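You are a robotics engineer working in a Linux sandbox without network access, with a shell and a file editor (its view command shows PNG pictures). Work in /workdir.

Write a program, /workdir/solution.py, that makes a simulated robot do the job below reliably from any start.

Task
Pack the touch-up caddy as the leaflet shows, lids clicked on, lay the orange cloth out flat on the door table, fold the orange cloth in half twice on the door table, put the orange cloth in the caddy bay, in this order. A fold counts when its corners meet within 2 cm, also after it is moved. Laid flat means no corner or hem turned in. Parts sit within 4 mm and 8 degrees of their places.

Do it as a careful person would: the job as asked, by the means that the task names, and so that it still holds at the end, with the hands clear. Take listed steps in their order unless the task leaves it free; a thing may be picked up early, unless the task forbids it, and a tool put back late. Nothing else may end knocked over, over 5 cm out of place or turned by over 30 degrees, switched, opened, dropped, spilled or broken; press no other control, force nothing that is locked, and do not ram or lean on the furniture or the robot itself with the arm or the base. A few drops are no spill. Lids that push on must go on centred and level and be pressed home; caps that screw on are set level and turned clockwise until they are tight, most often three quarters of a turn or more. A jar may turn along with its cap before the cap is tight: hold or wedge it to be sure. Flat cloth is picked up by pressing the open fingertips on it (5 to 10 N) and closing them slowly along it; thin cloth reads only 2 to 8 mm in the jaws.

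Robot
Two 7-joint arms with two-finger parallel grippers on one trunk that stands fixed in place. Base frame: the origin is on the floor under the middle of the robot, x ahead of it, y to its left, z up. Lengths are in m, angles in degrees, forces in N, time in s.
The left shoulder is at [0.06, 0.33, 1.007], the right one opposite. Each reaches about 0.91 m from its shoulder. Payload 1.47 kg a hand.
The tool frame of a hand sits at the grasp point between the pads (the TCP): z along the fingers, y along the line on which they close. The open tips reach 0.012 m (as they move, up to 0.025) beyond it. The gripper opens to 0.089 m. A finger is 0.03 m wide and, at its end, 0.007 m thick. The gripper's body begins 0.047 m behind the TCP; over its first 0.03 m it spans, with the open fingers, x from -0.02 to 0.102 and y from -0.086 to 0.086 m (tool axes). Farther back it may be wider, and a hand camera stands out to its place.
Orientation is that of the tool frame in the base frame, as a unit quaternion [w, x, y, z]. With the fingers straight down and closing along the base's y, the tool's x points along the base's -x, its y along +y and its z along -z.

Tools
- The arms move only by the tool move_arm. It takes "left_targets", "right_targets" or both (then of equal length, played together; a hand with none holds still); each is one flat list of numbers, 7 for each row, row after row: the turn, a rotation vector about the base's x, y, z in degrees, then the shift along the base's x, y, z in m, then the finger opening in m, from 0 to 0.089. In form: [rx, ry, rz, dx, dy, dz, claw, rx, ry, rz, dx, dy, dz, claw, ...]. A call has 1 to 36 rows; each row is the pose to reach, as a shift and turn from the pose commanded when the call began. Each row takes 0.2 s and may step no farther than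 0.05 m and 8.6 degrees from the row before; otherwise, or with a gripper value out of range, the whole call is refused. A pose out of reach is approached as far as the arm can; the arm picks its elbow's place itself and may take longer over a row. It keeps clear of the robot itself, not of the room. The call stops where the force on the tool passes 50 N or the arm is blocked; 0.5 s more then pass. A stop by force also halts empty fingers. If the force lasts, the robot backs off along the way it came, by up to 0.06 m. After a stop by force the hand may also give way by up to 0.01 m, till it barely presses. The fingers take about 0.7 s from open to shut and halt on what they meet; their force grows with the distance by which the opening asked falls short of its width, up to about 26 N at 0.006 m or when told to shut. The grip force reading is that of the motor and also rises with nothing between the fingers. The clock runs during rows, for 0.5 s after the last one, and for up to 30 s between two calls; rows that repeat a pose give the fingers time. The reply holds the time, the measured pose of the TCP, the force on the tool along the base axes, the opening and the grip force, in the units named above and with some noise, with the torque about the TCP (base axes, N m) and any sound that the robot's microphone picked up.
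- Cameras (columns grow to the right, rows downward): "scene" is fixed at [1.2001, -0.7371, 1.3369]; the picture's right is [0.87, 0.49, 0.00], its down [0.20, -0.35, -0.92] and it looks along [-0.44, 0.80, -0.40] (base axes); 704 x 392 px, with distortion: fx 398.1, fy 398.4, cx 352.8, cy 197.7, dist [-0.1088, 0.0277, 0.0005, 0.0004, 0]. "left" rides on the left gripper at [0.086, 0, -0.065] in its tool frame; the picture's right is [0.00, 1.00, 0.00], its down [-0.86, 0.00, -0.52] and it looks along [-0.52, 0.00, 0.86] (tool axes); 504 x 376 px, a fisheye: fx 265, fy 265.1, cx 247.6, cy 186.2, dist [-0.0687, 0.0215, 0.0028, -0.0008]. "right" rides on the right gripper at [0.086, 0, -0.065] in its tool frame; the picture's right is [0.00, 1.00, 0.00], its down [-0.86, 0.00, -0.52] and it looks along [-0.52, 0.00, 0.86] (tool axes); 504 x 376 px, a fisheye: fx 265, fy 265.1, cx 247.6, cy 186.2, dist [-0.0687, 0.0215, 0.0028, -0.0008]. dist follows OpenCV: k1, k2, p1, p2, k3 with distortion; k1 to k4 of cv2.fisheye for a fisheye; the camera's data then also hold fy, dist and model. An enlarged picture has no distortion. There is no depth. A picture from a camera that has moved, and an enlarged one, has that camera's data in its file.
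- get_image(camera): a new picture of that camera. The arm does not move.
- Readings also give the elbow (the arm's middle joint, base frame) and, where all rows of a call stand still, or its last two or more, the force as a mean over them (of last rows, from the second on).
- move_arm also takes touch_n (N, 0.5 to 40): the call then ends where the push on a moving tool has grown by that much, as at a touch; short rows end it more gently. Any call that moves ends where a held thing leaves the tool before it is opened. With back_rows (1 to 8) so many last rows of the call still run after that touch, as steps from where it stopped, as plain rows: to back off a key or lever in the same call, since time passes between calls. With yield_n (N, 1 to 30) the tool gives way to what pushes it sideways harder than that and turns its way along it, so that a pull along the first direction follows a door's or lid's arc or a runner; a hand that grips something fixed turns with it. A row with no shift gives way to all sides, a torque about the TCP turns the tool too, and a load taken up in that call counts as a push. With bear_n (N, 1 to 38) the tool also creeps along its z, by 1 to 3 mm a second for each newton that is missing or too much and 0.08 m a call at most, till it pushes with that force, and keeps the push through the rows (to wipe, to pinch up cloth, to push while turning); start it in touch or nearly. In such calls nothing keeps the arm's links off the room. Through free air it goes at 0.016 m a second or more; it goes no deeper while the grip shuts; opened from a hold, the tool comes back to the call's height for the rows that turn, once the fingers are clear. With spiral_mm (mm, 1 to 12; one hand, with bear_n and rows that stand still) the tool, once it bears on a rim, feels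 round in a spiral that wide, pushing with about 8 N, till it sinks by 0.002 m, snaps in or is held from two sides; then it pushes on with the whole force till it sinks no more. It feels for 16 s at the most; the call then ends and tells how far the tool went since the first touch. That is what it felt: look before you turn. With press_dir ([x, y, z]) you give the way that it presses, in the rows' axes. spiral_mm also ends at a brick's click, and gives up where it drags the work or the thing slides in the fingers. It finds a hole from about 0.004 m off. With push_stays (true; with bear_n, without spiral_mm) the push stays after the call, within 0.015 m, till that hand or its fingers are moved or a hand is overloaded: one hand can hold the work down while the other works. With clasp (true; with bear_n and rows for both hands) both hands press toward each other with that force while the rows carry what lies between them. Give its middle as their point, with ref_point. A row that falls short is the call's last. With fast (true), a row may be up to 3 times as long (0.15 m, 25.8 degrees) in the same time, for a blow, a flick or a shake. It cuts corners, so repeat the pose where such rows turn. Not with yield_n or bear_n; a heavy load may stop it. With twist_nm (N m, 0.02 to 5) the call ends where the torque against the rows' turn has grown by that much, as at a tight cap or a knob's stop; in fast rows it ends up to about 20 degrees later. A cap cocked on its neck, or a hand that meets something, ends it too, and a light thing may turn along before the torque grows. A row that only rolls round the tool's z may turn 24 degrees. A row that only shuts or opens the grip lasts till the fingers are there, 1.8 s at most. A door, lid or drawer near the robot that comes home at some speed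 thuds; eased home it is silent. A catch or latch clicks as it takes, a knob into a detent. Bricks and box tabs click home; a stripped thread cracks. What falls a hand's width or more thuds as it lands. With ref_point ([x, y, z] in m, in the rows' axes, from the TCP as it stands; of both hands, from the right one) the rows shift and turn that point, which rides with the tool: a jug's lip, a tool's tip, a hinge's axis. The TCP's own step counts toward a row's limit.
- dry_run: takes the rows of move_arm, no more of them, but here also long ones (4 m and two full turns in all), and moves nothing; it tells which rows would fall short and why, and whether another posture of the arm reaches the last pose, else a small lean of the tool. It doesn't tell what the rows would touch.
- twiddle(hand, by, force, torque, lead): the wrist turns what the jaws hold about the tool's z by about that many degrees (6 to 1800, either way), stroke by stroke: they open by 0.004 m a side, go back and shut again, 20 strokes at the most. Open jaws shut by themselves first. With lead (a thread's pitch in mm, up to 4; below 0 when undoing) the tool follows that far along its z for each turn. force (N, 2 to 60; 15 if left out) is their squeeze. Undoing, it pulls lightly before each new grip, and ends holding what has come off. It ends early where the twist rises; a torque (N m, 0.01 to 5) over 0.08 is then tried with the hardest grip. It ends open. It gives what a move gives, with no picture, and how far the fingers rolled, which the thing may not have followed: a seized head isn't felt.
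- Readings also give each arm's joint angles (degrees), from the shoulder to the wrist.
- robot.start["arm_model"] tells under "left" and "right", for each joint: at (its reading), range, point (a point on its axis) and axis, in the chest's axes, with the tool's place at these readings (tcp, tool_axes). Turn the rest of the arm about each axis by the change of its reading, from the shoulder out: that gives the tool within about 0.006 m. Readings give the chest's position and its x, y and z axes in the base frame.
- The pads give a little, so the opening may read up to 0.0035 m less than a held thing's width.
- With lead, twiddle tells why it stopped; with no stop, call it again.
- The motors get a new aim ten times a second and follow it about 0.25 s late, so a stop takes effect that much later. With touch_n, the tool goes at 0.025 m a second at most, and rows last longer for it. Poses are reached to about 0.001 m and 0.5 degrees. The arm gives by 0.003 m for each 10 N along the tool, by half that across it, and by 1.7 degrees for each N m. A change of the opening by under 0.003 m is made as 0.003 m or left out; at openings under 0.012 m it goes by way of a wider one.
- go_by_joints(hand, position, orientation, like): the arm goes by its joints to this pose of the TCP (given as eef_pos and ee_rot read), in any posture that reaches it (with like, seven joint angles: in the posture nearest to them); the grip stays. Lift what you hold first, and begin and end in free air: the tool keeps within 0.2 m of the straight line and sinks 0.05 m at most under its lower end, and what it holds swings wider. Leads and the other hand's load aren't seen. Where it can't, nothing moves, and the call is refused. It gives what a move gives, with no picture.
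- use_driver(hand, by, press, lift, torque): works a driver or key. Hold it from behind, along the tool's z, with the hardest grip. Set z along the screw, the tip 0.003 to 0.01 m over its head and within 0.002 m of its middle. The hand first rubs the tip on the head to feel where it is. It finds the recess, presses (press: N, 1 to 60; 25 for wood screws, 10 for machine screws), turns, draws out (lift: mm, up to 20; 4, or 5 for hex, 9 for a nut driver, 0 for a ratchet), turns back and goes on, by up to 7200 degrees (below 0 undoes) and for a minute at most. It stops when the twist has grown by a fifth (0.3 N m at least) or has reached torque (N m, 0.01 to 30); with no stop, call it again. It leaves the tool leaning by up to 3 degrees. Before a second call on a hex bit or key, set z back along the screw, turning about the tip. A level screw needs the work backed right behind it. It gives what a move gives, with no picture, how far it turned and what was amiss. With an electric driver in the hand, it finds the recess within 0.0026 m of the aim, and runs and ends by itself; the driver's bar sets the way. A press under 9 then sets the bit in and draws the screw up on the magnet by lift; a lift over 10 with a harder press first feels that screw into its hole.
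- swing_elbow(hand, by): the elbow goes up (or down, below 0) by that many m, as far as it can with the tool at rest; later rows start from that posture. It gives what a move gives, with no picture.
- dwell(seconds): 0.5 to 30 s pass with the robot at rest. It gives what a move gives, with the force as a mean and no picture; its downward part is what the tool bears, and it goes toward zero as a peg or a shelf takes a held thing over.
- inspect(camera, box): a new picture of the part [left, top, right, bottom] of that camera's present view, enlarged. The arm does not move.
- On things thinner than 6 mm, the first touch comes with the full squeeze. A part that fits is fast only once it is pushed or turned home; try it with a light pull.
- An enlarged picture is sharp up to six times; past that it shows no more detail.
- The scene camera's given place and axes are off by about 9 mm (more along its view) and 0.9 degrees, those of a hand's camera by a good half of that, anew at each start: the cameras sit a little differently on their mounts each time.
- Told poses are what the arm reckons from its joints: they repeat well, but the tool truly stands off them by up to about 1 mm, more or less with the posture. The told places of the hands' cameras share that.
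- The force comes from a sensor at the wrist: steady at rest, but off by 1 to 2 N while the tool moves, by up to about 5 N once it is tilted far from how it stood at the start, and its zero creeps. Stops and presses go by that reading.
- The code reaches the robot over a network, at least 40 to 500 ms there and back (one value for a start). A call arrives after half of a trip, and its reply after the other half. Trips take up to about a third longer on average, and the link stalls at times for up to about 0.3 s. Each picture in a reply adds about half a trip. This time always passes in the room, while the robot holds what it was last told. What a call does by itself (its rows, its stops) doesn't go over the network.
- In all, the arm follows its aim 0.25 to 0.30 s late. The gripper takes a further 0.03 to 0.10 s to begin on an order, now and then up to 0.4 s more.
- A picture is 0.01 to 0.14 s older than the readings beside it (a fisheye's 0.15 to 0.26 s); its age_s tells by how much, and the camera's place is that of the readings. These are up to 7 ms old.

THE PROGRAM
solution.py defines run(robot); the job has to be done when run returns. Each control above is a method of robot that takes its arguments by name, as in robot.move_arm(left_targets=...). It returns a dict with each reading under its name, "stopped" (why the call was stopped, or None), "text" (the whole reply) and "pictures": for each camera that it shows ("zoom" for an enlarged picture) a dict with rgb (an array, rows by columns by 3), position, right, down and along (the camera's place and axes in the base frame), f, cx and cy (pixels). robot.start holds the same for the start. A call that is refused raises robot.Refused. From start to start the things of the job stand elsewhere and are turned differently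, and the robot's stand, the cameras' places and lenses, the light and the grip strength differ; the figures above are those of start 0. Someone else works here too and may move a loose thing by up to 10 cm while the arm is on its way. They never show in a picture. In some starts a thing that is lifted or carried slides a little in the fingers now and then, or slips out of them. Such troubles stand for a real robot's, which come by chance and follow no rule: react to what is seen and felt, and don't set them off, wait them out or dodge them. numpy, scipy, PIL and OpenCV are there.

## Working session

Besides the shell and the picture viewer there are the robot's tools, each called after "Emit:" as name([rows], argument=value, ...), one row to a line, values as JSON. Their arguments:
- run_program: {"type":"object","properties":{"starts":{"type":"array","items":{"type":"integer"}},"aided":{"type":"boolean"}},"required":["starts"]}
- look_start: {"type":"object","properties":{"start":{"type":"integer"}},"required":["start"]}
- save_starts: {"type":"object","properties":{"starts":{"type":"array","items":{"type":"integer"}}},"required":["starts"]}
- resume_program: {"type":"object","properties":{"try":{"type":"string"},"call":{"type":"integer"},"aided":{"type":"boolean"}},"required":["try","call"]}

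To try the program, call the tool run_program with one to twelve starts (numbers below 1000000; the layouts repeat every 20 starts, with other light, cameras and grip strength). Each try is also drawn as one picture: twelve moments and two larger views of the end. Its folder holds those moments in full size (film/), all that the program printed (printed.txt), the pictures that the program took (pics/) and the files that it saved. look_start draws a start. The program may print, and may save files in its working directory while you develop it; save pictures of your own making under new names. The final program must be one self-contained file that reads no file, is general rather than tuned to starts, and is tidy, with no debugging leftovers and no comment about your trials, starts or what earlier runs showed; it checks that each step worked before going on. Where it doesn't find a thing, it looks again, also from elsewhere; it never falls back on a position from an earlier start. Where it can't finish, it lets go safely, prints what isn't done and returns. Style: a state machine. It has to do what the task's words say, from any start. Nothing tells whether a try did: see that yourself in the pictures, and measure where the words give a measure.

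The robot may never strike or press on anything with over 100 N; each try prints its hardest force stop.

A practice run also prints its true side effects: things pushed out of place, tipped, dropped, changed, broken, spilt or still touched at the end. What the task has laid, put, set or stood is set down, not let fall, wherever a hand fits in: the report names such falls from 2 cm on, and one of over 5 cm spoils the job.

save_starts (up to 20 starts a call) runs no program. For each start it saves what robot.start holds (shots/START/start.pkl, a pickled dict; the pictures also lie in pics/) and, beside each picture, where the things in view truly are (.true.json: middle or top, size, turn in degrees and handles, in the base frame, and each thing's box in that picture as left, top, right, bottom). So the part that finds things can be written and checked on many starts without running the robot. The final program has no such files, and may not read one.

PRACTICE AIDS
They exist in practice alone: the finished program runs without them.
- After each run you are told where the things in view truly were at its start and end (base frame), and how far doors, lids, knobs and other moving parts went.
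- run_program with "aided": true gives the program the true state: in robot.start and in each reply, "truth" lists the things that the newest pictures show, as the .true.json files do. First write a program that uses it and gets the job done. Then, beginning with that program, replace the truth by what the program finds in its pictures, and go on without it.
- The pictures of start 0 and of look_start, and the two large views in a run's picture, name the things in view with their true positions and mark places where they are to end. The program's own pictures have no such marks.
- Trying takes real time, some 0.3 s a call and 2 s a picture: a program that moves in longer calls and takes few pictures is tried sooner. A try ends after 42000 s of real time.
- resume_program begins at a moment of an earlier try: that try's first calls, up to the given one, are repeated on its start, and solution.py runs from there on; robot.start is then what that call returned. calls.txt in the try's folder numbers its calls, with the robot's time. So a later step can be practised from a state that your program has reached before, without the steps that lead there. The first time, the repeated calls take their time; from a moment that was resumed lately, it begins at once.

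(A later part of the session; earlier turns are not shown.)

```bash
cd /workdir; cat src/g_fold.py
```

```text
class Standing:
    """The states that slide the leaflet's stand out of the way and back."""

    PARKED = 0.925

    def __init__(self, job):
        self.job, self.rig, self.eye = job, job.rig, job.eye
        self.pose = self.home = self.goal = self.then = None
        self.slides = 0

    def find(self):
        """Looks for the stand where it should be, then from other places."""
        expected = self.pose if self.pose is not None else np.array([0.5, self.job.rack[1] - 0.58])
        models = [(BOARD[[3, 0, 1, 2]], 0.62, 0.58), (PLATE, 0.52, 0.84)]
        for aside, (corners, camera_x, x) in product((0, 0.15, -0.15), models[::1 if expected[0] < 0.72 else -1]):
            y = expected[1] + aside
            self.rig.go(self.rig.left, (*self.eye.pose([camera_x, y + 0.04, 1.38], 0, 25), WIDE), still=1)
            view = self.eye.look((0.65, y), (0.35, 0.42), TABLE + 0.1)
            pose = spot_stand(view, self.job.wood, corners, (x, y), (0.2, 0.2))
            dbg_stand(self, pose)  #dbg
            if pose is not None:
                self.pose = pose
                return
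        raise Trouble('the leaflet was not found')

    def note_place(self):
        self.find()
        self.home = self.pose
        return self.job.folding.find_heap

    def park(self):
        self.goal, self.then, self.slides = np.array([self.PARKED, self.home[1] + 0.015, 0]), self.job.folding.look_at_cloth, 0
        return self.check

    def bring_back(self):
        self.goal, self.then, self.slides = self.home, self.job.withdraw, 0
        return self.check

    def check(self):
        self.find()
        if length(self.pose[:2] - self.goal[:2]) < 0.02 and abs(self.pose[2] - self.goal[2]) < 6:
            return self.then
        self.slides += 1
        if self.slides > 4:
            raise Trouble('the leaflet cannot be slid')
        return self.slide

    def slide(self):
        """The right hand takes the stand by its gusset from behind and slides it along the table."""
        rig, arm = self.rig, self.rig.right
        blocked = rig.go(arm, (*gusset_hold(self.pose, 0.13), 0.06), gusset_hold(self.pose, 0.04), gusset_hold(self.pose), still=1)
        if not blocked:
            rig.go(arm, (None, None, 0), still=1)
            dbg('gusset', arm.width)  #dbg
            if 0.001 < arm.width < 0.007:
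                way = self.goal - self.pose
                aside = np.array([0, max(self.pose[1], self.goal[1]), 0])
                between = [(self.pose + share * way) * (1, 0, 1) + aside for share in (0.08, 0.92)]
                if not rig.go(arm, *map(gusset_hold, [*between, self.goal]), step=0.035):
                    self.pose = self.goal
        rig.go(arm, (None, None, 0.05), (None, None), (arm.p - 0.11 * arm.R[:, 2], None))
        if arm.p[0] > 0.6:
            rest = self.job.folding.rest(arm)
            rig.go(arm, (rest[0] + (0.13, 0.1, -0.02), rest[1]))
            rig.swing(arm, *rest, self.job.RIGHT_POSTURE)
        return self.check

    def is_clear_of(self, outline):
        """Whether the stand can slide away without running into the cloth."""
        return outline.rim[:, 1].min() > placed(self.home, STAND_HALF * (1, 1))[1] + 0.01


class Folding:
    """The states that lay the cloth out, fold it and put it into the bay."""

    MOST_LAYS = 36
    CREASE_Y = 0.075   # where both arms reach the ends of a crease that runs along x

    def __init__(self, job):
        self.job, self.rig, self.eye = job, job.rig, job.eye
        self.left, self.right = job.rig.arms
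        self.outline = self.pinches = self.next = None   # the cloth as last seen; the pinches and the kind of the next lay
        self.last, self.let_go_at = None, np.zeros((0, 2))   # the last kind of lay, and where it ended
        self.lays = self.square_lays = self.failures = 0
        self.missed = []   # pinches that took nothing
        self.folds = 0
        self.flat = self.stowed = False
        self.chance = np.random.default_rng(0)

    @property
    def y(self):
        """The middle of the room that the stand has left."""
        return self.job.standing.home[1] + 0.035

    def rest(self, arm):
        return np.array([0.42, self.y + (0.3 if arm is self.left else -0.4), 1.17]), tool(0, 30)

    # ---- looking

    def see(self, ys, z=TABLE):
        """The cloth's outline, from the first of these places along the table that shows all of it."""
        for y in ys:
            plans = {self.left: [(*self.eye.pose([0.52, y, 1.36], 0, 26), WIDE)]}
            if self.job.standing.pose[0] > 0.8:
                plans[self.right] = [(*self.rest(self.right), WIDE)]
            self.rig.move(plans, still=1)
            for arm in plans:
                self.rig.raise_elbow(arm)
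            plan = Map(self.eye.look((0.65, y), 0.34), (0.65, y), 0.34, z, 0.003)
            mask = cloth_mask(plan, self.job.wood)
            if mask.sum() * plan.cell ** 2 > 0.005 and not mask[:, :4].any() and not mask[:, -4:].any():
                low, high = plan.grid[mask > 0].min(0), plan.grid[mask > 0].max(0)
                middle, half = (low + high) / 2, (high - low) / 2 + 0.025
                plan = Map(self.eye.look(middle, half), middle, half, z)
                self.outline = Outline(plan, cloth_mask(plan, self.job.wood))
                dbg_cloth(self)  #dbg
                return self.outline
        raise Trouble('the cloth was not found')

    def see_in_room(self):
        return self.see(self.y + np.array([0, 0.2, 0.45, -0.12]))

    # ---- pinching and letting go

    def plan(self, arm, xy, yaws, opening, inward=(0, 0)):
        """A pinch, or None; there is none on the rack, nor past the stand's end, where other things lie."""
        floor, standing = ground(self.job.rack, xy), self.job.standing
        if floor >= RACK_TOP or xy[1] < standing.home[1] - STAND_HALF[1] + 0.015:
            return None
        return plan_pinch(arm, xy, floor, yaws, opening, inward, np.vstack([self.job.packing.obstacles(), stand_cloud(standing.pose)]))

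    def misses(self, pinch):
        return sum(length(pinch.xy - old.xy) < 0.02 and 1 + (abs(wrap(pinch.yaw - old.yaw, 180)) < 25) for old in self.missed)

    def approach(self, pinches, claw):
        def way(pinch):
            p, R, _ = pinch.pose(0.03, claw)
            return [(p - 0.07 * R[:, 2], R, claw), (p, R, claw)]

        stopped = self.rig.move({pinch.arm: way(pinch) for pinch in pinches})
        if stopped:
            self.raise_hands(pinch.arm for pinch in pinches)
        return not stopped

    def pinch(self, pinches):
        """Presses the open fingertips on the cloth, closes them along it and lifts a little. Lets go again unless every hand holds."""
        opening = pinches[0].opening
        if not self.approach(pinches, opening):
            return False
        closing = [(-0.0035, claw) for claw in np.linspace(opening, 0, int(opening / 0.0052) + 1)]
        steps = [(0.008, opening), (-0.0035, opening), *closing, (-0.0035, 0), (0.004, 0), (0.004, 0), (0.014, 0), (0.03, 0)]
        stopped = self.rig.move({pinch.arm: [pinch.pose(*step) for step in steps] for pinch in pinches})
        dbg('pinch', stopped, [(np.round(p.xy, 3).tolist(), round(p.yaw), int(p.tilt), p.arm.width) for p in pinches])  #dbg
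        if stopped or min(pinch.arm.width for pinch in pinches) < HOLDING:
            self.unpinch(pinches)
            return False
        return True

    def unpinch(self, pinches):
        """A pinch played backwards: the pressing fingertips draw the gathered cloth flat again."""
        claws = np.arange(0.006, pinches[0].opening + 0.009, 0.007)
        steps = [(0.006, 0), (-0.0012, 0), *[(-0.0012, claw) for claw in claws], (-0.0012, claws[-1]), (0.02, claws[-1])]
        self.rig.move({pinch.arm: [pinch.pose(*step) for step in steps] for pinch in pinches}, step=0.03)
        self.raise_hands(pinch.arm for pinch in pinches)

    def raise_hands(self, arms):
        self.rig.move({arm: [(at(arm.p, max(arm.p[2], TABLE + 0.13)), None)] for arm in arms})

    def release_at(self, arm, xy, yaw, inward, least_tilt=0):
        tilt = max(arm.least_tilt(xy - 0.03 * inward, TABLE, yaw), arm.least_tilt(xy, TABLE, yaw), least_tilt)
        return Pinch(arm, xy - PINCH / 2 * inward, TABLE, yaw, tilt if tilt < 32 else 0, PINCH, inward)

    # ---- laying the cloth out

    def count_lay(self):
        self.lays += 1
        if self.lays > self.MOST_LAYS:
            raise Trouble('the cloth could not be laid out and folded neatly')

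    def tip_pinches(self):
        """(doubt, tip, pinch) for the ways in which the left hand can take a tip. Those far from where the cloth was last held are likely to be corners.

        After a lay that gained nothing the pinch is set farther in, where it takes the top layer alone."""
        outline = self.outline
        origin = self.let_go_at.mean(0) if len(self.let_go_at) else outline.middle
        for tip, turn in product(outline.tips, (0, 45, -45, 90)):
            for inset in (0.036, 0.05, 0.065, 0.085)[2 * (self.failures % 2):]:
                pinch = self.plan(self.left, tip.xy + inset * tip.inward, wrap(around(heading(tip.inward) + 90 + turn, 15), 180), PINCH, tip.inward * (turn != 90))
                if pinch and outline.depth(pinch.xy) > 0.006:
                    yield tip.doubt + 800 * inset - 300 * length(tip.xy - origin) + abs(turn) / 8 + pinch.tilt / 2 + 12 * self.misses(pinch), tip, pinch
                    break

    def lay_from_one_hand(self, courses, turn_over=False):
        """Lets the cloth hang from a tip and draws it out along the one of the courses (start, end) that suits the wrist."""
        rig, arm = self.rig, self.left
        choices = list(self.tip_pinches())
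        if not choices:
            raise Trouble('no part of the cloth is within reach')
        _, tip, pinch = min(choices, key=lambda choice: choice[0] + 6 * self.failures * self.chance.normal())
        if not self.pinch([pinch]):
            self.missed.append(pinch)
            return
        trailing = pinch.yaw - heading(tip.inward) + 180 * turn_over
        yaw, start, end = min(((wrap(trailing + heading(start - end)), start, end) for start, end in courses), key=lambda course: abs(course[0]))
        yaw, way, first = np.clip(yaw, -120, 120), unit(end - start), arm.p[:2]
        dbg('one hand', tip.xy, round(tip.angle), round(tip.doubt), yaw)  #dbg
        hang = [(first, 0.15, pinch.yaw), ((first + start) / 2, 0.46, (pinch.yaw + yaw) / 2), (start, 0.46, yaw)]
        lay = [(start, 0.4), (end - 0.07 * way, 0.035), (end, 0.008)]
        stopped = rig.go(arm, *[carrying(*goal) for goal in hang], still=2)
        stopped = stopped or rig.go(arm, *[carrying(xy, height, yaw) for xy, height in lay], step=0.04)
        if stopped:
            rig.go(arm, (at(arm.p, max(arm.p[2], TABLE + 0.2)), None, PINCH))
        else:
            self.unpinch([self.release_at(arm, end, yaw, -way)])
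        self.last, self.let_go_at, self.missed = 'one hand', end[None], []

    def find_heap(self):
        """Takes the cloth out of the stand's way, into the lane between the stand and the caddy."""
        lane = (self.job.standing.home[1] + STAND_HALF[1] + self.job.rack[1] - BAY_HALF[1]) / 2 + 0.01
        outline = self.see(lane + np.array([-0.05, 0.2, -0.3]))
        if self.job.standing.is_clear_of(outline):
            return self.job.standing.park
        self.count_lay()
        self.lay_from_one_hand([(np.array([0.42, lane]), np.array([0.83, lane]))])
        return self.find_heap

    def lay_anew(self):
        """A cloth that was spread out before is turned over, which brings corners that are tucked under to the top."""
        ends = np.array([(0.59, self.y + 0.27), (0.59, self.y - 0.19)])
        self.lay_from_one_hand([ends, ends[::-1] + (0, -0.05)], self.last == 'square')
        return self.look_at_cloth

    def look_at_cloth(self):
        """Decides what the cloth needs next in order to lie flat."""
        before = self.outline.share
        outline = self.see_in_room()
        self.folds, self.flat = 0, outline.is_flat(min(0.001 * self.square_lays, 0.005))
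        if self.flat:
            return self.fold_first
        self.count_lay()
        self.failures = self.failures + 1 if abs(outline.share - before) < 0.04 and outline.share < 0.9 else 0
        if self.failures % 6 == 5 or (self.last == 'square' and self.square_lays % 5 == 0):
            return self.lay_anew
        for kind, a, b in self.holds():
            if (a - b) @ (0.5, 1) < 0:
                a, b = b, a
            yaws = around(heading(a - b) - 90, 45 if kind == 'square' else 75)
            self.pinches = [self.plan(self.left, a, yaws, PINCH, b - a), self.plan(self.right, b, yaws, PINCH, a - b)]
            if all(self.pinches) and length(a - b) > 0.16 and not all(map(self.misses, self.pinches)):
                self.next = kind
                return self.lay_from_both_hands
        return self.lay_anew

    def holds(self):
        """Pairs of spots for the two hands, the most promising first: the ends of a hem where one shows, else those of a diagonal.

        A lay from the far or the right side combs the other two corners; one from the right brings a bad far corner round to be combed."""
        outline, ends = self.outline, self.outline.ends()

        def at_hem(a, b):
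            way = unit(b - a)
            return [a + 0.03 * way + 0.012 * turned(way, 90), b - 0.03 * way + 0.012 * turned(way, 90)]

        if outline.share > 0.7:
            corners = np.where(outline.gaps[:, None] < 0.02, outline.corners, outline.nearest(outline.corners))
            far = max(range(4), key=lambda i: outline.outward(i)[0])
            turn_it = outline.gaps[[far - 1, far]].max() > max(outline.gaps[[far - 3, far - 2]].max(), 0.0075) or self.square_lays % 5 == 3
            flaws = outline.gaps + np.roll(outline.gaps, 1) + abs(outline.sides - SIDE) + np.roll([0, 0.02, 0.02, 0], far)
            for i in (far + np.array([-1, 0, 2] if turn_it else [0, -1, 2])) % 4 if outline.share > 0.93 else flaws.argsort():
                if max(outline.gaps[i - 1], outline.gaps[i]) < 0.05:
                    yield 'square', *at_hem(corners[i - 1], corners[i])
        doubled = self.last == 'diagonal' or (self.last == 'hem' and self.failures % 3 > 0)
        for doubt, *hem in sorted(outline.hems(), key=lambda hem: hem[0]):
            spots, apex = at_hem(*hem), abs(cross(hem - ends[0], ends[1] - ends[0])).argmax()
            if doubled and (outline.share < 0.51 or self.failures > 1) and self.chance.random() < 0.8:   # the layers' corners lie on each other
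                spots[apex] = hem[apex] + self.chance.uniform(0.06, 0.08) * unit(outline.middle - hem[apex])
            if doubt < (7 if doubled else 2.2 * (self.last != 'hem')):
                dbg('hem', length(spots[apex] - hem[apex]))  #dbg
                yield 'hem', *spots
        way = unit(ends[1] - ends[0])
        if length(ends[1] - ends[0]) > 0.335 and self.last != 'diagonal':
            yield 'diagonal', ends[0] + 0.03 * way, ends[1] - 0.03 * way

    def pair(self, middle, angle, apart, height, yaw=-90, lean=(0, 0)):
        """Poses of both hands on a line at that angle, the left one ahead. Their yaw counts from the line; near the parked stand they lean away from it."""
        spots = [middle + side * apart / 2 * along(angle) for side in (1, -1)]
        return {arm: carrying(xy, height, angle + yaw, (max(lean[0], 250 * (xy[0] - 0.66)), lean[1])) for arm, xy in zip(self.rig.arms, spots)}

    def carry(self, pairs, **options):
        return self.rig.move({arm: [pair[arm] for pair in pairs] for arm in self.rig.arms}, **options)

    def lay_from_both_hands(self):
        """Hangs the cloth from both hands, pulls it taut and draws it out on the table, the same face up.

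        Where it can, it draws it up over the table's edge, which combs out corners that are tucked under."""
        rig, (a, b) = self.rig, (pinch.held for pinch in self.pinches)
        if not self.pinch(self.pinches):
            self.missed += self.pinches
            return self.look_at_cloth
        self.last, self.missed = self.next, []
        angle, apart, middle = heading(a - b), length(a - b) - 0.008, (a + b) / 2
        toward_robot = (self.outline.middle - middle) @ along(angle - 90) > (-0.05 if self.last == 'diagonal' else -0.02)
        top, height = np.array([0.69 if toward_robot else 0.45, self.y]), 0.27 if self.last == 'diagonal' else 0.335
        lean = (10 * toward_robot, 0)
        self.carry([self.pair((middle + top) / 2, (angle + 90) / 2, apart, 0.6 * height), self.pair(top, 90, apart, height, lean=2 * np.array(lean))], still=1)
        before, spread = self.left.p[1] - self.right.p[1], np.array([0, (0.39 - apart) / 2, 0])
        if min(self.left.width, self.right.width) > HOLDING:
            rig.move({self.left: [(self.left.p + spread, None)], self.right: [(self.right.p - spread, None)]}, step=0.02, touch_n=2)
            apart += self.left.p[1] - self.right.p[1] - before - 0.003
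        dbg('taut', self.last, toward_robot, round(apart, 3), self.left.width, self.right.width)  #dbg
        self.last = 'diagonal' if apart > 0.3 else self.last
        drop = 0.3 if apart < 0.27 else 0.24
        if toward_robot or min(self.left.width, self.right.width) < HOLDING:
            end = 0.7 - drop
            path = [(0.78, drop + 0.03)] * 3 + [(0.768, drop), (end + 0.08, 0.025), (end, 0.008)]
        else:
            end = 0.42 + drop
            path = [(OFF_TABLE, drop + 0.03)] * 3 + [(OFF_TABLE, drop - 0.1), (0.41, drop - 0.1), (end - 0.06, 0.025), (end, 0.008)]
        pairs = [self.pair(np.array([x, self.y]), 90, apart, height, lean=lean) for x, height in path]
        if self.carry(pairs, step=0.04):
            self.carry([self.pair(np.array([0.6, self.y]), 90, apart, 0.2), pairs[-1]])
        self.let_go_at = (end, self.y) + np.outer((1, -1), (0, apart / 2))
        self.unpinch([self.release_at(arm, xy, 0, np.array([0, side]), 0 if toward_robot else 8) for arm, xy, side in zip(rig.arms, self.let_go_at, (-1, 1))])
        self.square_lays += self.last == 'square'
        return self.look_at_cloth

    # ---- folding

    def fold_first(self):
        """Lifts the cloth by its midline, so that the halves hang together, and draws it out with the crease along x and one end at the table's edge."""
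        opening, way = 0.05, along(-90)
        a, b, _ = self.outline.halving()
        line = heading(a - b)
        a, b = a - HALF_FINGER * along(line), b + HALF_FINGER * along(line)
        pinches = [self.plan(arm, xy, [line], opening) for arm, xy in zip(self.rig.arms, (a, b))]
        if not all(pinches) or not self.pinch(pinches):
            self.count_lay()
            return self.lay_anew if self.chance.random() < 0.3 else self.look_at_cloth
        apart, drop = length(a - b) - 0.001, (SIDE - opening) / 2
        end = np.array([TABLE_NEAR + 0.01 + HALF_FINGER, self.CREASE_Y]) - opening / 2 * way

        def pair(near, angle, height, lean):
            return self.pair(near + apart / 2 * along(angle), angle, apart, height, 0, lean * along(angle + 90))

        start, skew = end - (drop + 0.065) * way + (0.012, 0), 15
        self.carry([pair(b + share * (start - b), line + share * (skew - line), drop + 0.03, 15 * share) for share in (0, 1 / 3, 2 / 3, 1)], step=0.025, still=2)
        dbg_shot(self, 'up', start + (0.14, 0))  #dbg
        lay = [(0.97, drop + 0.01, 15), (0.69, drop - 0.015, 20), (0.2, 0.028, 30), (0, 0.011, 35)]
        self.carry([pair(end + share * (start - end), skew * share ** 1.5, height, lean) for share, height, lean in lay], step=0.025)
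        dbg('folded', self.left.width, self.right.width)  #dbg
        self.leave_cloth(self.rig.arms, way)
        self.last, self.let_go_at = None, end[None]
        return self.check_first_fold

    def leave_cloth(self, arms, way):
        """Opens the fingers a little at rest, then draws them off the edge that they hold."""
        leaving = [(0, 0, 0.012)] * 2 + [(0, 0.004, 0.02), (0.008, 0.004, 0.02), (0.024, 0.006, 0.02), (0.045, 0.025, 0.02), (0.04, 0.06, 0.02)]
        self.rig.move({arm: [(arm.p + at(ahead * way, rise), None, claw) for ahead, rise, claw in leaving] for arm in arms})

    def check_first_fold(self):
        outline = self.see(self.CREASE_Y + np.array([0.04, 0.25, -0.12]))
        short, long = np.sort(outline.sides).reshape(2, 2)
        if abs(short - SIDE / 2).max() < 0.012 and abs(long - SIDE).max() < 0.016 and outline.gaps.max() < 0.011:
            self.folds = 1
            return self.fold_second
        return self.look_at_cloth

    def take_overhang(self, ends, bite):
        """Takes so much of the cloth's near end by its faces, at one spot for each arm. Gives where the fingertips then are, or None.

        One finger presses on the cloth and slides it over the table's edge, the other one closes on it from below."""
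        y = np.mean([end[1] for end in ends.values()])
        edge = table_edge(self.eye.look((TABLE_NEAR, y), (0.03, 0.19)), y)
        near, far = self.outline.midline(180)
        angle, inside = heading(far - near), 0.017
        firsts = {arm: end + (bite - 0.004 + inside) * along(angle) for arm, end in ends.items()}
        dbg('edge', edge, list(ends.values()), angle)  #dbg

        def move(steps):
            def pose(arm, slid, back, height, lean, claw):
                R = leaning((lean, 0)) @ tool((90 if arm is self.left else -90) + (1 - slid) * angle)
                return one_finger(firsts[arm] + (slid * (edge + inside - firsts[arm][0]) - back) * along(0), height, R, claw, along(0))

            return self.rig.move({arm: [pose(arm, *step) for step in steps] for arm in ends})

        if move([(0, 0, 0.12, 0, SCOOP), (0, 0, 0.035, 0, SCOOP)]):
            return None
        slide = [(0, 0.015), (0, 0.004), (0, -0.001)] + [(slid, -0.001) for slid in np.linspace(0, 1, 2 + int(abs(near[0] + bite - edge) / 0.008))]
        scoop = [(0, 0.001, lean, SCOOP) for lean in range(0, 36, 7)] + [(0, 0.001, 35, claw) for claw in np.linspace(SCOOP, 0.027, 5)]
        scoop += [(0.004, 0.005, 35, 0.0215), (0.007, 0.009, 35, 0.016), (0.008, 0.01, 35, 0.008)] + [(0.0085, 0.011, 35, 0)] * 3
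        stopped = move([(slid, 0, height, 0, SCOOP) for slid, height in slide]); dbg_near(self, 'slid')  #dbg
        slide = []  #dbg
        stopped = move([(slid, 0, height, 0, SCOOP) for slid, height in slide] + [(1, *step) for step in scoop])
        dbg('scoop', stopped, [(arm.width, arm.force) for arm in ends])  #dbg
        dbg_near(self, 'scooped')  #dbg
        if stopped or min(arm.width for arm in ends) < 2 * HOLDING:
            move([(1, 0, 0.012, 35, SCOOP), (1, 0, 0.012, 0, SCOOP), (1, 0, 0.1, 0, SCOOP)])
            return None
        return np.array([(edge + inside / 2, first[1]) for first in firsts.values()])

    def find_corner(self, expected, angle):
        """The cloth's far left corner, seen from the hand that is on its way to it."""
        plan = Map(self.eye.look(expected, 0.05), expected - 0.005, 0.045, TABLE + 0.003)
        points = plan.grid[cloth_mask(plan, self.job.wood) > 0]
        corner = corner_of(points, angle) if len(points) > 300 else expected
        dbg('corner', expected, corner, self.eye.truth and tru(self.eye.truth).get('orange cloth', {}).get('own_corners'))  #dbg
        dbg_save(np.pad(cv2.resize(cv2.circle(plan.rgb[..., ::-1].astype(np.uint8), tuple(plan.cells(corner).round().astype(int).tolist()), 1, (255, 0, 0)), None, fx=4, fy=4), ((35, 35), (70, 70), (0, 0))), 'corner')  #dbg
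        return corner

    def fold_second(self):
        """Takes one end of the cloth by its corners, draws the cloth nearer, and swings that end over on to the other one."""
        near, far = self.outline.midline(180)
        angle, upper = heading(far - near), SIDE / 2 - BITE
        way, across = along(angle), along(angle + 90)
        ends = self.outline.nearest(near + np.outer((1, -1), (SIDE / 4 - HALF_FINGER - 0.002) * across))
        lanes = np.outer((ends - corner_of(self.outline.rim, angle + 90)) @ across, across)   # from the left corner to each hand
        spots = self.take_overhang(dict(zip(self.rig.arms, ends)), BITE)
        if spots is None:
            self.count_lay()
            return self.check_first_fold

        def carry(origins, steps, **options):
            self.carry([{arm: carrying(xy + ahead * way, height, yaw + angle, lean * way) for arm, xy, yaw in zip(self.rig.arms, origins, (90, -90))}
                        for ahead, height, lean in steps], **options)

        def swing(rises, **options):
            steps = [(*(upper * along(rise) + (0, 0.004)), np.clip(rise - 90, -35, 15)) for rise in rises]
            carry(corner - SIDE / 2 * way + lanes, steps, **options)

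        corner = (spots - lanes).mean(0) + (SIDE / 2 + 0.01) * way
        carry(spots, [(-0.025, 0.035, 30)], step=0.02)
        carry(corner - SIDE / 2 * way + lanes, [(-0.55 * upper, 0.92 * upper, 15)], step=0.02, still=2)
        dbg_shot(self, 'drawn', corner - (0.15, 0.08), 0.15, 0.93)  #dbg
        swing((105, 90), step=0.02, still=3)
        corner = self.find_corner(corner, angle)
        swing((75, 60, 45, 32, 22), step=0.018, still=3)
        corner = self.find_corner(corner, angle)
        swing((12, 4), step=0.01, still=1)
        dbg('folded', self.left.width, self.right.width)  #dbg
        dbg_shot(self, 'over', corner - (0, 0.08), 0.13, 0.9)  #dbg
        self.leave_cloth(self.rig.arms, way)
        return self.check_second_fold

    def check_second_fold(self):
        outline = self.see(self.CREASE_Y + np.array([0.04, 0.25, -0.12]))
        if abs(outline.sides - SIDE / 2).max() < 0.016 and outline.gaps.max() < 0.016:
            self.folds = 2
            return self.take_folded
        return self.look_at_cloth

    # ---- into the bay

    def take_folded(self):
        if self.take_overhang({self.left: self.outline.midline(180)[0]}, FULL_BITE) is None:
            self.count_lay()
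            return self.check_second_fold
        return self.stow

    def stow(self):
        """Hangs the folded cloth from the hand and draws it over the bay's side wall, so that its loose corners trail."""
        rig, arm, rack, drop = self.rig, self.left, self.job.rack, SIDE / 2 - FULL_BITE
        way, floor = along(rack[2] + 90), BAY_FLOOR - TABLE
        end = placed(rack, BAY_MIDDLE) + (drop - SIDE / 4 + 0.002) * way
        start, lifted = end - (drop + 0.11) * way, arm.p[:2] + (drop + 0.02, 0)
        rig.go(arm, carrying(arm.p[:2] + (0.6 * drop, 0), 0.8 * drop, 90, (20, 0)), carrying(lifted, drop + 0.03, 90), step=0.025)
        dbg_shot(self, 'lifted', arm.p)  #dbg
        rig.go(arm, *[carrying(lifted + share * (start - lifted), drop + 0.03, 90 + share * (rack[2] - 90)) for share in (1 / 3, 2 / 3, 1)], step=0.025, still=2)
        dbg_shot(self, 'over', start)  #dbg
        lay = [(drop + 0.1, drop + 0.02, 0), (drop + 0.02, drop - 0.005, 10), (0.04, floor + 0.035, 25), (0, floor + 0.013, 30)]
        rig.go(arm, *[carrying(end - back * way, height, rack[2], -lean * way) for back, height, lean in lay], step=0.02)
        dbg('stowed', arm.width)  #dbg
        dbg_shot(self, 'laid', end, 0.14, 0.9)  #dbg
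        rig.go(arm, *[(arm.p + at(ahead * way, rise), None, claw) for ahead, rise, claw in ((0, 0, 0.012), (0.002, 0, 0.012), (0.008, 0.001, 0.016), (0.02, 0.012, 0.016), (0.035, 0.035, 0.016), (0.04, 0.12, 0.016))])
        return self.check_bay

    def check_bay(self):
        rack = self.job.rack
        outline = self.see(rack[1] + np.array([0, -0.3, -0.55]), BAY_FLOOR + 0.004)
        inside = (abs(own(rack, outline.rim) - BAY_MIDDLE) < BAY_HALF + 0.006).all()
        self.stowed = inside and abs(outline.share - 0.25) < 0.05
        return self.job.standing.bring_back if self.stowed else self.look_at_cloth
```

```bash
cd /workdir; cat src/f_pack.py
```

```text
# ---------------------------------------------------------------- the job, as states that each return the next one

@dataclass(eq=False)
class Seat:
    kind: Kind
    colour: str
    spot: np.ndarray   # in the rack's frame
    tries: int = 0
    filled: bool = False


class Packing:
    """The states that find the caddy and pack it."""

    PECKS = np.vstack([np.zeros((1, 2)), 0.0011 * along(np.arange(0, 360, 60)), 0.002 * along(np.arange(15, 360, 36))])

    def __init__(self, job):
        self.job, self.rig, self.eye, self.arm = job, job.rig, job.eye, job.rig.left
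        self.seats, self.loose, self.strays = [], [], []
        self.doubtful, self.overview = [], None    # parts that are not where they were; the view that showed it
        self.seat = self.way = None                # the seat being filled, and how
        self.span = self.opening = self.load = self.held = None   # of the part in the hand
        self.refused = []                          # where lids that did not go on were set down
        self.missed = []                           # where parts could not be taken
        self.facing = UP                           # the top of the stray part that was set down last
        self.let_go_at = None                      # where a part was last set down
        self.vain_looks = self.rescues = self.snaps = 0
        self.chance = np.random.default_rng(0)

    def goal(self, seat):
        return np.array([*placed(self.job.rack, seat.spot), self.job.rack[2]])

    def middle(self, seat):
        """Where the middle of a part is that has fallen into the seat."""
        return at(self.goal(seat), seat.kind.home + seat.kind.height / 2 + 0.002 * (seat.kind is LID))

    def free_seats(self, kind, colour):
        return [seat for seat in self.seats if seat.kind is kind and seat.colour == colour and not seat.filled]

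    def known(self):
        return [Part(s.kind, s.colour, self.goal(s), s.kind.home) for s in self.seats if s.filled] + self.loose + self.strays

    def obstacles(self, but=None):
        return np.vstack([caddy_cloud(self.job.rack)] + [part.cloud() for part in self.known() if part is not but])

    def travel(self, p, R, claw, *then, **options):
        """Rises over the parts and goes to a pose, turning the way round that the wrist can."""
        high = at(self.arm.p, max(self.arm.p[2], 1.0))
        halfway = tool(*(angles(self.arm.R) + angles(R)) / 2)
        return self.rig.go(self.arm, (high, None), ((high + p) / 2, halfway), (p, R, claw), *then, **options)

    # ---- looking

    def look_down(self, xy, half, z, yaw=10.0):
        """A close view from straight above a spot."""
        self.travel(*self.eye.pose(at(xy, 1.11), yaw, 28), 0.07, still=1)
        return self.eye.look(xy, half, z)

    def refit_rack(self, view, reaches):
        rack, _, agreeing = fit_rims([view.picture], self.eye.mount, RACK_RIMS, self.job.rack, RACK_TOP, reaches)
        dbg('   rack', (rack - self.job.rack) * [1e3, 1e3, 1], round(agreeing, 2))  #dbg
        if agreeing > 0.4:
            self.job.rack = rack
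        return agreeing > 0.4

    def find_caddy(self):
        for y in (0.6, 0.35, 0.75, 0.1):
            self.rig.go(self.arm, self.eye.pose([0.55, y, 1.33], 0, 28), still=1)
            view = self.eye.look((0.62, y), (0.2, 0.3))
            self.job.rack = spot_rack(view, (0.62, y), (0.22, 0.35))
            if self.job.rack is not None and self.calibrate(view):
                return self.survey_parts
        raise Trouble('the caddy was not found')

    def calibrate(self, far_view):
        """Finds the camera's mount and the rack's pose from views at several turns, and lists the seats."""
        pictures = [far_view.picture]
        for y, yaw in ((0.06, 0), (0.0, 75), (0.0, -40), (-0.06, 0)):
            self.rig.go(self.arm, self.eye.pose(at(placed(self.job.rack, (0.02, y)), 1.11), self.job.rack[2] + yaw, 25), still=2)
            pictures.append(self.eye.look(placed(self.job.rack, (0.018, 0)), (0.05, 0.12), RACK_TOP).picture)
        rack, mount, agreeing = fit_rims(pictures, np.zeros(6), RACK_RIMS, self.job.rack, RACK_TOP, (0.008, 0.005, 0.003, 0.0015, 0.001), True)
        dbg('rack', rack, mount, agreeing)  #dbg
        if agreeing < 0.7:
            return False
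        self.job.rack, self.eye.mount = rack, mount
        view = View(far_view.picture, mount)
        self.job.wood = wood_tint(view, rack)
        columns = list(zip(read_strips(view, self.job.wood, rack), COLUMNS))
        self.seats = ([Seat(STICK, paint, np.array([SLOT_X, y])) for paint, y in columns] + [Seat(JAR, paint, np.array([0, y])) for paint, y in columns]
                      + [Seat(LID, 'black', np.array([0, y])) for y in COLUMNS] + [Seat(MARKER, 'walnut', np.array([0, MARKER_Y]))])
        return True

    def survey_parts(self):
        """Lists the loose parts in and around the caddy; each look that misses a part is made from another side."""
        job, first = self.job, self.overview is None
        middle = placed(job.rack, ((-0.09, 0.02), (-0.05, 0.14), (0.05, 0.02), (0.08, 0.18))[self.vain_looks % 4])
        self.travel(*self.eye.pose(at(middle - (0.02, 0), 1.29), 0, 25), WIDE, still=1)
        self.rig.raise_elbow(self.arm)
        view = self.eye.look(middle, 0.22)
        rough = spot_rack(view, middle, 0.3) if not self.refit_rack(view, (0.003, 0.0015)) else None
        if rough is not None:
            job.rack = rough
            self.refit_rack(view, (0.004, 0.002))
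        self.loose = [part for part in self.loose if spot_part(view, job.wood, part.kind, part.colour, part.pose, 0.005, part.top) is not None]
        self.overview, self.seat, self.strays, self.doubtful = (view, middle), None, [], []
        marks = [Part(STICK, '', at(placed(job.rack, (STRIP_X, y)), job.rack[2]), RACK_TOP - STICK.height) for y in COLUMNS]
        marks += [Part(MARKER, '', at(placed(job.rack, (0, MARKER_Y)), 0), RACK_TOP - MARKER.height)] + self.known()
        lacking = Counter((s.kind, s.colour) for s in self.seats if not s.filled) - Counter((part.kind, part.colour) for part in self.loose)
        for kind, colour in sorted(lacking.elements(), key=lambda sort: -sort[0].width):
            z = BAY_FLOOR + kind.height
            pose = spot_part(view, job.wood, kind, colour, middle, 0.22, z, marks)
            if pose is not None:
                foot = ground(job.rack, pose)
                pose[:2] = view.points(view.pixels(at(pose, z)), foot + kind.height)
                marks.append(Part(kind, colour, pose, foot))
            if first and pose is not None:
                self.loose.append(marks[-1])
            else:
                self.doubtful.append((kind, colour, pose))
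        dbg('loose', [(p.kind.name[0], p.colour[:2], np.round(p.pose[:2], 3).tolist()) for p in self.loose] if first else len(self.loose), 'doubt', [(k.name, c, p) for k, c, p in self.doubtful])  #dbg
        return self.examine if self.doubtful else self.check_rack

    def misses(self, xy):
        return sum(length(xy[:2] - spot) < 0.015 for spot in self.missed)

    def sight(self, views, kind, colour, centre, half):
        axis = UP if kind.round else at(along(self.job.rack[2] + 90), 0)
        homes = [np.r_[self.middle(seat), axis] for seat in self.free_seats(kind, colour)]
        return Sighting(views, self.job.wood, self.job.rack, self.known()).find(kind, colour, centre, half, homes, 1.0 if self.misses(centre) % 2 else 0.91)

    def sight_closely(self, kind, colour, xy):
        views = []
        for aside in ((-0.02, -0.08), (-0.08, 0), (-0.02, 0.08)):
            place = np.maximum(xy[:2] + aside, (TABLE_NEAR + 0.02, self.job.rack[1] - 0.25))   # clear of the robot and of the leaflet
            self.travel(*self.eye.pose(at(place, 1.13), 10, 28), WIDE, still=1)
            views.append(self.eye.look(xy, 0.07, RACK_TOP))
        dbg_views(self, views, kind, colour, xy)  #dbg
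        return self.sight(views, kind, colour, xy, 0.03)

    def examine(self):
        """Looks from three sides at a part that has moved or fallen: it may stand as it should, sit in its seat, or have strayed."""
        kind, colour, guess = self.doubtful.pop(0)
        view, middle = self.overview
        far = self.sight([view], kind, colour, middle, 0.22)
        spots = [xy for xy in (self.let_go_at, guess, far and far.middle) if xy is not None] + [self.goal(seat) for seat in self.free_seats(kind, colour)]
        stray = next(filter(None, (self.sight_closely(kind, colour, xy) for xy in spots)), None)
        if stray:
            part, floor = stray.as_part(), ground(self.job.rack, stray.middle)
            seat = min(self.free_seats(kind, colour), key=lambda seat: length(self.middle(seat) - stray.middle))
            by_the_strips = kind is STICK and floor == RACK_TOP
            if stray.slant < 7 and length(self.middle(seat) - stray.middle) < 0.003:
                self.seat = seat
            elif stray.slant < 0.5 and abs(part.foot - floor) < 0.001 and not by_the_strips and not self.misses(stray.middle):
                self.loose.append(part)
            else:
                stray.axis = -stray.axis if kind is LID and stray.slant > 70 and stray.axis @ self.facing < 0 else stray.axis
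                self.strays.append(stray)
            dbg('   EXAMINED', kind.name, colour, stray.middle, stray.axis, 'seat' if self.seat else 'stray' if stray in self.strays else 'loose', true_near(self.eye.truth, stray.middle))  #dbg
        else: dbg('   NOT FOUND', kind.name, colour)  #dbg
        if self.doubtful:
            return self.examine
        self.let_go_at = None
        return self.press_lid if self.seat and self.seat.kind is LID else self.check_rack

    def check_rack(self):
        """Measures the rack from close by, and sees whether the part just let go sits in its seat."""
        seat = self.seat
        view = self.look_down(self.goal(seat) if seat else placed(self.job.rack, (0.02, 0)), (0.07, 0.19), RACK_TOP)
        steady = self.refit_rack(view, (0.002, 0.001))
        if seat:
            top = seat.kind.home + seat.kind.height
            view = self.eye.look(self.goal(seat), 0.045, top)
            pose = spot_part(view, self.job.wood, seat.kind, seat.colour, self.goal(seat), 0.006, top)
            if pose is not None:
                pose = measure_part(view, self.eye.mount, Part(seat.kind, seat.colour, pose, seat.kind.home))
                dbg('   seated', (own(self.job.rack, pose) - seat.spot) * 1e3, wrap(pose[2] - self.job.rack[2], 180))  #dbg
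                straight = seat.kind.round or abs(wrap(pose[2] - self.job.rack[2], 180)) < 4
                seat.filled = straight and length(own(self.job.rack, pose) - seat.spot) < 0.004
            if not (seat.filled and steady):
                return self.survey_parts
        return self.choose_part

    # ---- taking

    def choose_part(self):
        """Sees to stray parts first. Of the leaflet's present step, it takes the part that is easiest to get at."""
        waiting = [s for s in self.seats if not s.filled]
        if not waiting:
            return self.job.standing.note_place
        step = [s for s in waiting if s.kind is waiting[0].kind and s.tries < 9]
        if not step or self.rescues > 20:
            raise Trouble(f'the {waiting[0].colour} {waiting[0].kind.name} could not be packed')
        for stray in self.strays:
            hold = plan_hold(self.arm, stray, self.job.rack, self.obstacles(stray), self.chance)
            if (not hold or self.misses(stray.middle) % 3 == 2) and self.nudge(stray.as_part(), stray.as_part().pose, self.obstacles(stray)):
                self.missed.append(stray.middle[:2])
                return self.survey_parts
            if hold:
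                return self.take_stray(stray, hold)
        choices = [(plan_transfer(self.arm, part, self.goal(seat), self.obstacles(part)), seat)
                   for seat in step for part in self.loose if part.kind is seat.kind and part.colour == seat.colour]
        if not choices:
            self.vain_looks += 1
            step[0].tries += 1
            return self.survey_parts
        self.way, self.seat = max(choices, key=lambda choice: choice[0].merit - 0.02 * length(choice[0].part.pose[:2] - self.goal(choice[1])[:2]))
        self.seat.tries += 1
        self.vain_looks, self.snaps = 0, self.rig.snaps
        return self.take_part

    def grasp(self, p, R, span, opening, body, slack):
        """Comes down around the points of a part and shuts the fingers. Lets go again unless they hold something of its width."""
        rig, arm = self.rig, self.arm
        over = p + (body[:, 2].max() - (p + hand_points(opening) @ R.T)[:, 2].min() + 0.008) * UP
        blocked = self.travel(at(p, max(over[2], 1.0)), R, opening, (over, R))
        blocked = blocked or rig.go(arm, (p, R), step=0.005, touch_n=4) or arm.p[2] > p[2] + 0.002
        if not blocked:
            rig.go(arm, (None, None, span - 0.008))
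        dbg('   held', blocked, arm.width, (arm.p - p) * 1e3, arm.force)  #dbg
        self.span, self.opening, self.load = arm.width, opening, (body - arm.p) @ arm.R
        if blocked or abs(arm.width - span) > slack:
            self.missed.append(body.mean(0)[:2])
            self.release()
            return False
        return True

    def release(self):
        self.rig.go(self.arm, (None, None, self.opening), (None, None), (self.arm.p + 0.03 * UP, None))

    def take_part(self):
        arm, part = self.arm, self.way.part
        dbg('==', part.kind.name, part.colour, self.rig.reply['time_s'])  #dbg
        self.loose.remove(part)
        view = self.look_down(part.pose, 0.05, part.top, self.way.take_yaw)
        pose = spot_part(view, self.job.wood, part.kind, part.colour, part.pose, 0.008, part.top)
        if pose is None:
            dbg('   GONE')  #dbg
            self.missed.append(part.pose[:2])
            return self.survey_parts
        part.pose = pose
        part.pose = measure_part(view, self.eye.mount, part)
        self.way = way = plan_transfer(arm, part, self.goal(self.seat), self.obstacles())
        dbg('   at', part.pose, 'room %.4f' % way.room, way.turn, way.tilt, round(way.shift, 3), round(way.take_yaw), true_near(self.eye.truth, part.pose))  #dbg
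        if way.room < 0.001:
            if self.nudge(part, self.goal(self.seat), self.obstacles()):
                return self.survey_parts
            return self.move_part(part, UP if part.kind.round else at(along(part.pose[2] + 90), 0))
        if not self.grasp(*way.hand(part.pose, part.foot, way.take_yaw), way.span, way.opening, part.cloud(), 0.002):
            return self.survey_parts
        self.held = (at(part.pose, part.foot) - arm.p) @ arm.R * (1, 0, 1), arm.R
        return self.seat_part

    def nudge(self, part, goal, cloud):
        """Slides a part that the fingers cannot get around into the open. False if there is no way."""
        rig, arm = self.rig, self.arm
        nudge = plan_nudge(arm, part, goal, cloud)
        if nudge:
            (p, R), shift = nudge
            self.rescues += 1
            self.travel(at(p, 1.0), R, 0, (p + 0.012 * UP, R))
            rig.go(arm, (p - 0.004 * UP, R), step=0.004, touch_n=2)
            dbg('   nudge', shift, (arm.p - p) * 1e3, arm.force)  #dbg
            rig.go(arm, (arm.p + shift, None), step=0.005, bear_n=2.5, press_dir=[0, 0, -1])
            rig.go(arm, (arm.p + 0.03 * UP, None))
        return bool(nudge)

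    def move_part(self, part, axis):
        """Deals with a part that cannot go straight into its seat as with a stray one that has this axis."""
        stray = Stray(part.kind, part.colour, at(part.pose, part.foot + part.kind.height / 2), axis, 0.0)
        hold = plan_hold(self.arm, stray, self.job.rack, self.obstacles(), self.chance)
        return self.take_stray(stray, hold) if hold else self.survey_parts

    def take_stray(self, stray, hold):
        """Takes a stray part, rights it as far as the wrist allows, and sets it down in the open."""
        dbg('== STRAY', stray.kind.name, stray.colour, self.rig.reply['time_s'], angles(hold.R), hold.span, hold.opening, hold.last_tilt)  #dbg
        self.rescues += 1
        self.strays, stray.axis = [other for other in self.strays if other is not stray], hold.axis
        if self.grasp(hold.p, hold.R, hold.span, hold.opening, stray.cloud(), 0.005):
            self.opening, self.missed = hold.span + 0.012, []
            if stray.kind is STICK and 20 < stray.slant < 70:   # its lower end may be under the rim of a hole
                self.rig.go(self.arm, (self.arm.p + at(0.01 * along(heading(hold.axis)), 0.01), None), step=0.005)
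            self.set_down(hold.last_tilt)
            self.facing = self.arm.R @ hold.R.T @ hold.axis
        return self.survey_parts

    # ---- carrying and seating

    def holds(self):
        return abs(self.arm.width - self.span) < 0.002

    def holding(self, xy, z, yaw):
        """Hand pose that has the held part's foot there."""
        foot, taken = self.held
        R = Rot.from_euler('z', yaw - 90 - heading(taken[:, 1]), degrees=True).as_matrix() @ taken
        return at(xy, z) - R @ foot, R

    def foot(self):
        return self.arm.p + self.arm.R @ self.held[0]

    def carry(self, relief, end, gate, margin):
        """Takes the held part to just over a pose, no higher than the things on the way ask for. False if it was lost or stopped."""
        arm = self.arm
        route = plan_carry(relief, np.vstack([self.load, hand_points(self.span)]), (arm.p, arm.R), end, gate, margin)
        route = dbg_carry(self, route)  #dbg
        stopped = self.rig.go(arm, *route, step=0.025)
        if stopped: dbg('   CARRY', stopped[:60], self.arm.width)  #dbg
        return not stopped and self.holds()

    def set_down(self, tilt):
        """Lowers the held part on to open ground, with the hand at that tilt, and lets go."""
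        rig, arm, relief = self.rig, self.arm, Relief(self.job.rack, self.obstacles())
        end = plan_set_down(arm, relief, self.job.rack, self.load, self.opening, tilt)
        if end and self.holds():
            self.carry(relief, end, (arm.p[:2] + end[0][:2]) / 2, 0.012)
        if self.holds():
            rig.go(arm, (arm.p + (TABLE - 0.012 - (arm.p + self.load @ arm.R.T)[:, 2].min()) * UP, None), step=0.004, touch_n=3)
        self.let_go_at = (arm.p + arm.R @ self.load.mean(0))[:2]
        dbg('   set down', end and (end[0], angles(end[1]), (arm.p - end[0]) * 1e3), self.holds())  #dbg
        self.release()

    def seat_part(self):
        """Lowers the part into its seat; where it lands on the rim, it is lifted and tried a little aside."""
        rig, arm, rack, kind, goal = self.rig, self.arm, self.job.rack, self.seat.kind, self.goal(self.seat)
        end = self.holding(goal, kind.mouth + 0.002, self.way.leave_yaw)
        gate = end[0][:2] + placed(rack, (-0.065, self.seat.spot[1])) - goal[:2]
        if not self.carry(Relief(rack, self.obstacles()), end, gate, 0.008):
            return self.put_down
        bottom = kind.mouth - 0.004 if kind is STICK else kind.home
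        rig.go(arm, end, step=0.005, touch_n=3)
        for count, peck in enumerate(self.PECKS):
            aim = goal[:2] + turned(peck, goal[2])
            aside = at(aim - self.foot()[:2], 0)
            if count:
                rig.go(arm, (arm.p + 0.003 * UP, None))
            rig.go(arm, (arm.p + aside, None), (arm.p + aside + (bottom - self.foot()[2]) * UP, None), step=0.004, touch_n=3)
            if count in (0, 16) or self.foot()[2] < kind.entered: dbg('   peck', count, (self.foot() - at(goal, kind.mouth)) * 1e3, arm.width, str(heard(rig))[:40])  #dbg
            if not self.holds():
                break
            if self.foot()[2] < kind.entered:
                self.release()
                return self.press_lid if kind is LID else self.check_rack
        return self.put_down

    def put_down(self):
        """Sets a part that would not go in down, so that it can be taken afresh. A lid that fails twice is upside down and is turned over."""
        part, held = self.way.part, self.holds()
        dbg('   PUT DOWN', self.arm.width)  #dbg
        self.set_down(self.way.tilt)
        if held and part.kind is LID:
            twice = any(length(part.pose[:2] - xy) < 0.01 for xy in self.refused)
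            if twice:
                return self.move_part(Part(LID, part.colour, at(self.let_go_at, 0), ground(self.job.rack, self.let_go_at)), -UP)
            self.refused.append(self.let_go_at)
        return self.survey_parts

    def press_lid(self):
        """Presses on the lid's middle with the fingertips, harder and harder, until it snaps home. A lid that stays high is taken off again."""
        rig, arm, goal, top = self.rig, self.arm, self.goal(self.seat), LID.home + LID.height
        yaw = angles(arm.R)[0]
        tilt = arm.least_tilt(goal[:2] + HALF_FINGER * along(yaw), top - 0.04, yaw)
        p, R = tip_pose(goal[:2] + min(0.004 * tilt, HALF_FINGER) * along(yaw), top, yaw, tilt, 0.008)
        for force in (24, 38, None):
            rig.go(arm, (p + 0.014 * UP, R, 0.008), (p + 0.007 * UP, R), still=1)
            if force:
                rig.go(arm, (None, None), still=force // 3, bear_n=force, press_dir=[0, 0, -1])
            else:
                rig.go(arm, (p - 0.036 * UP, None), step=0.003, still=1)
            dbg('   thumb', force, tilt, (arm.p - p) * 1e3, arm.force, heard(rig))  #dbg
            proud = arm.p[2] - p[2]
            rig.go(arm, (arm.p + 0.055 * UP, None), step=0.015)
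            if rig.snaps > self.snaps:
                return self.check_rack
        if proud < 0.006:
            print('A lid is pressed down, but was not heard to snap.')
            return self.check_rack
        return self.move_part(Part(LID, self.seat.colour, goal, LID.home + 0.002), UP)
```

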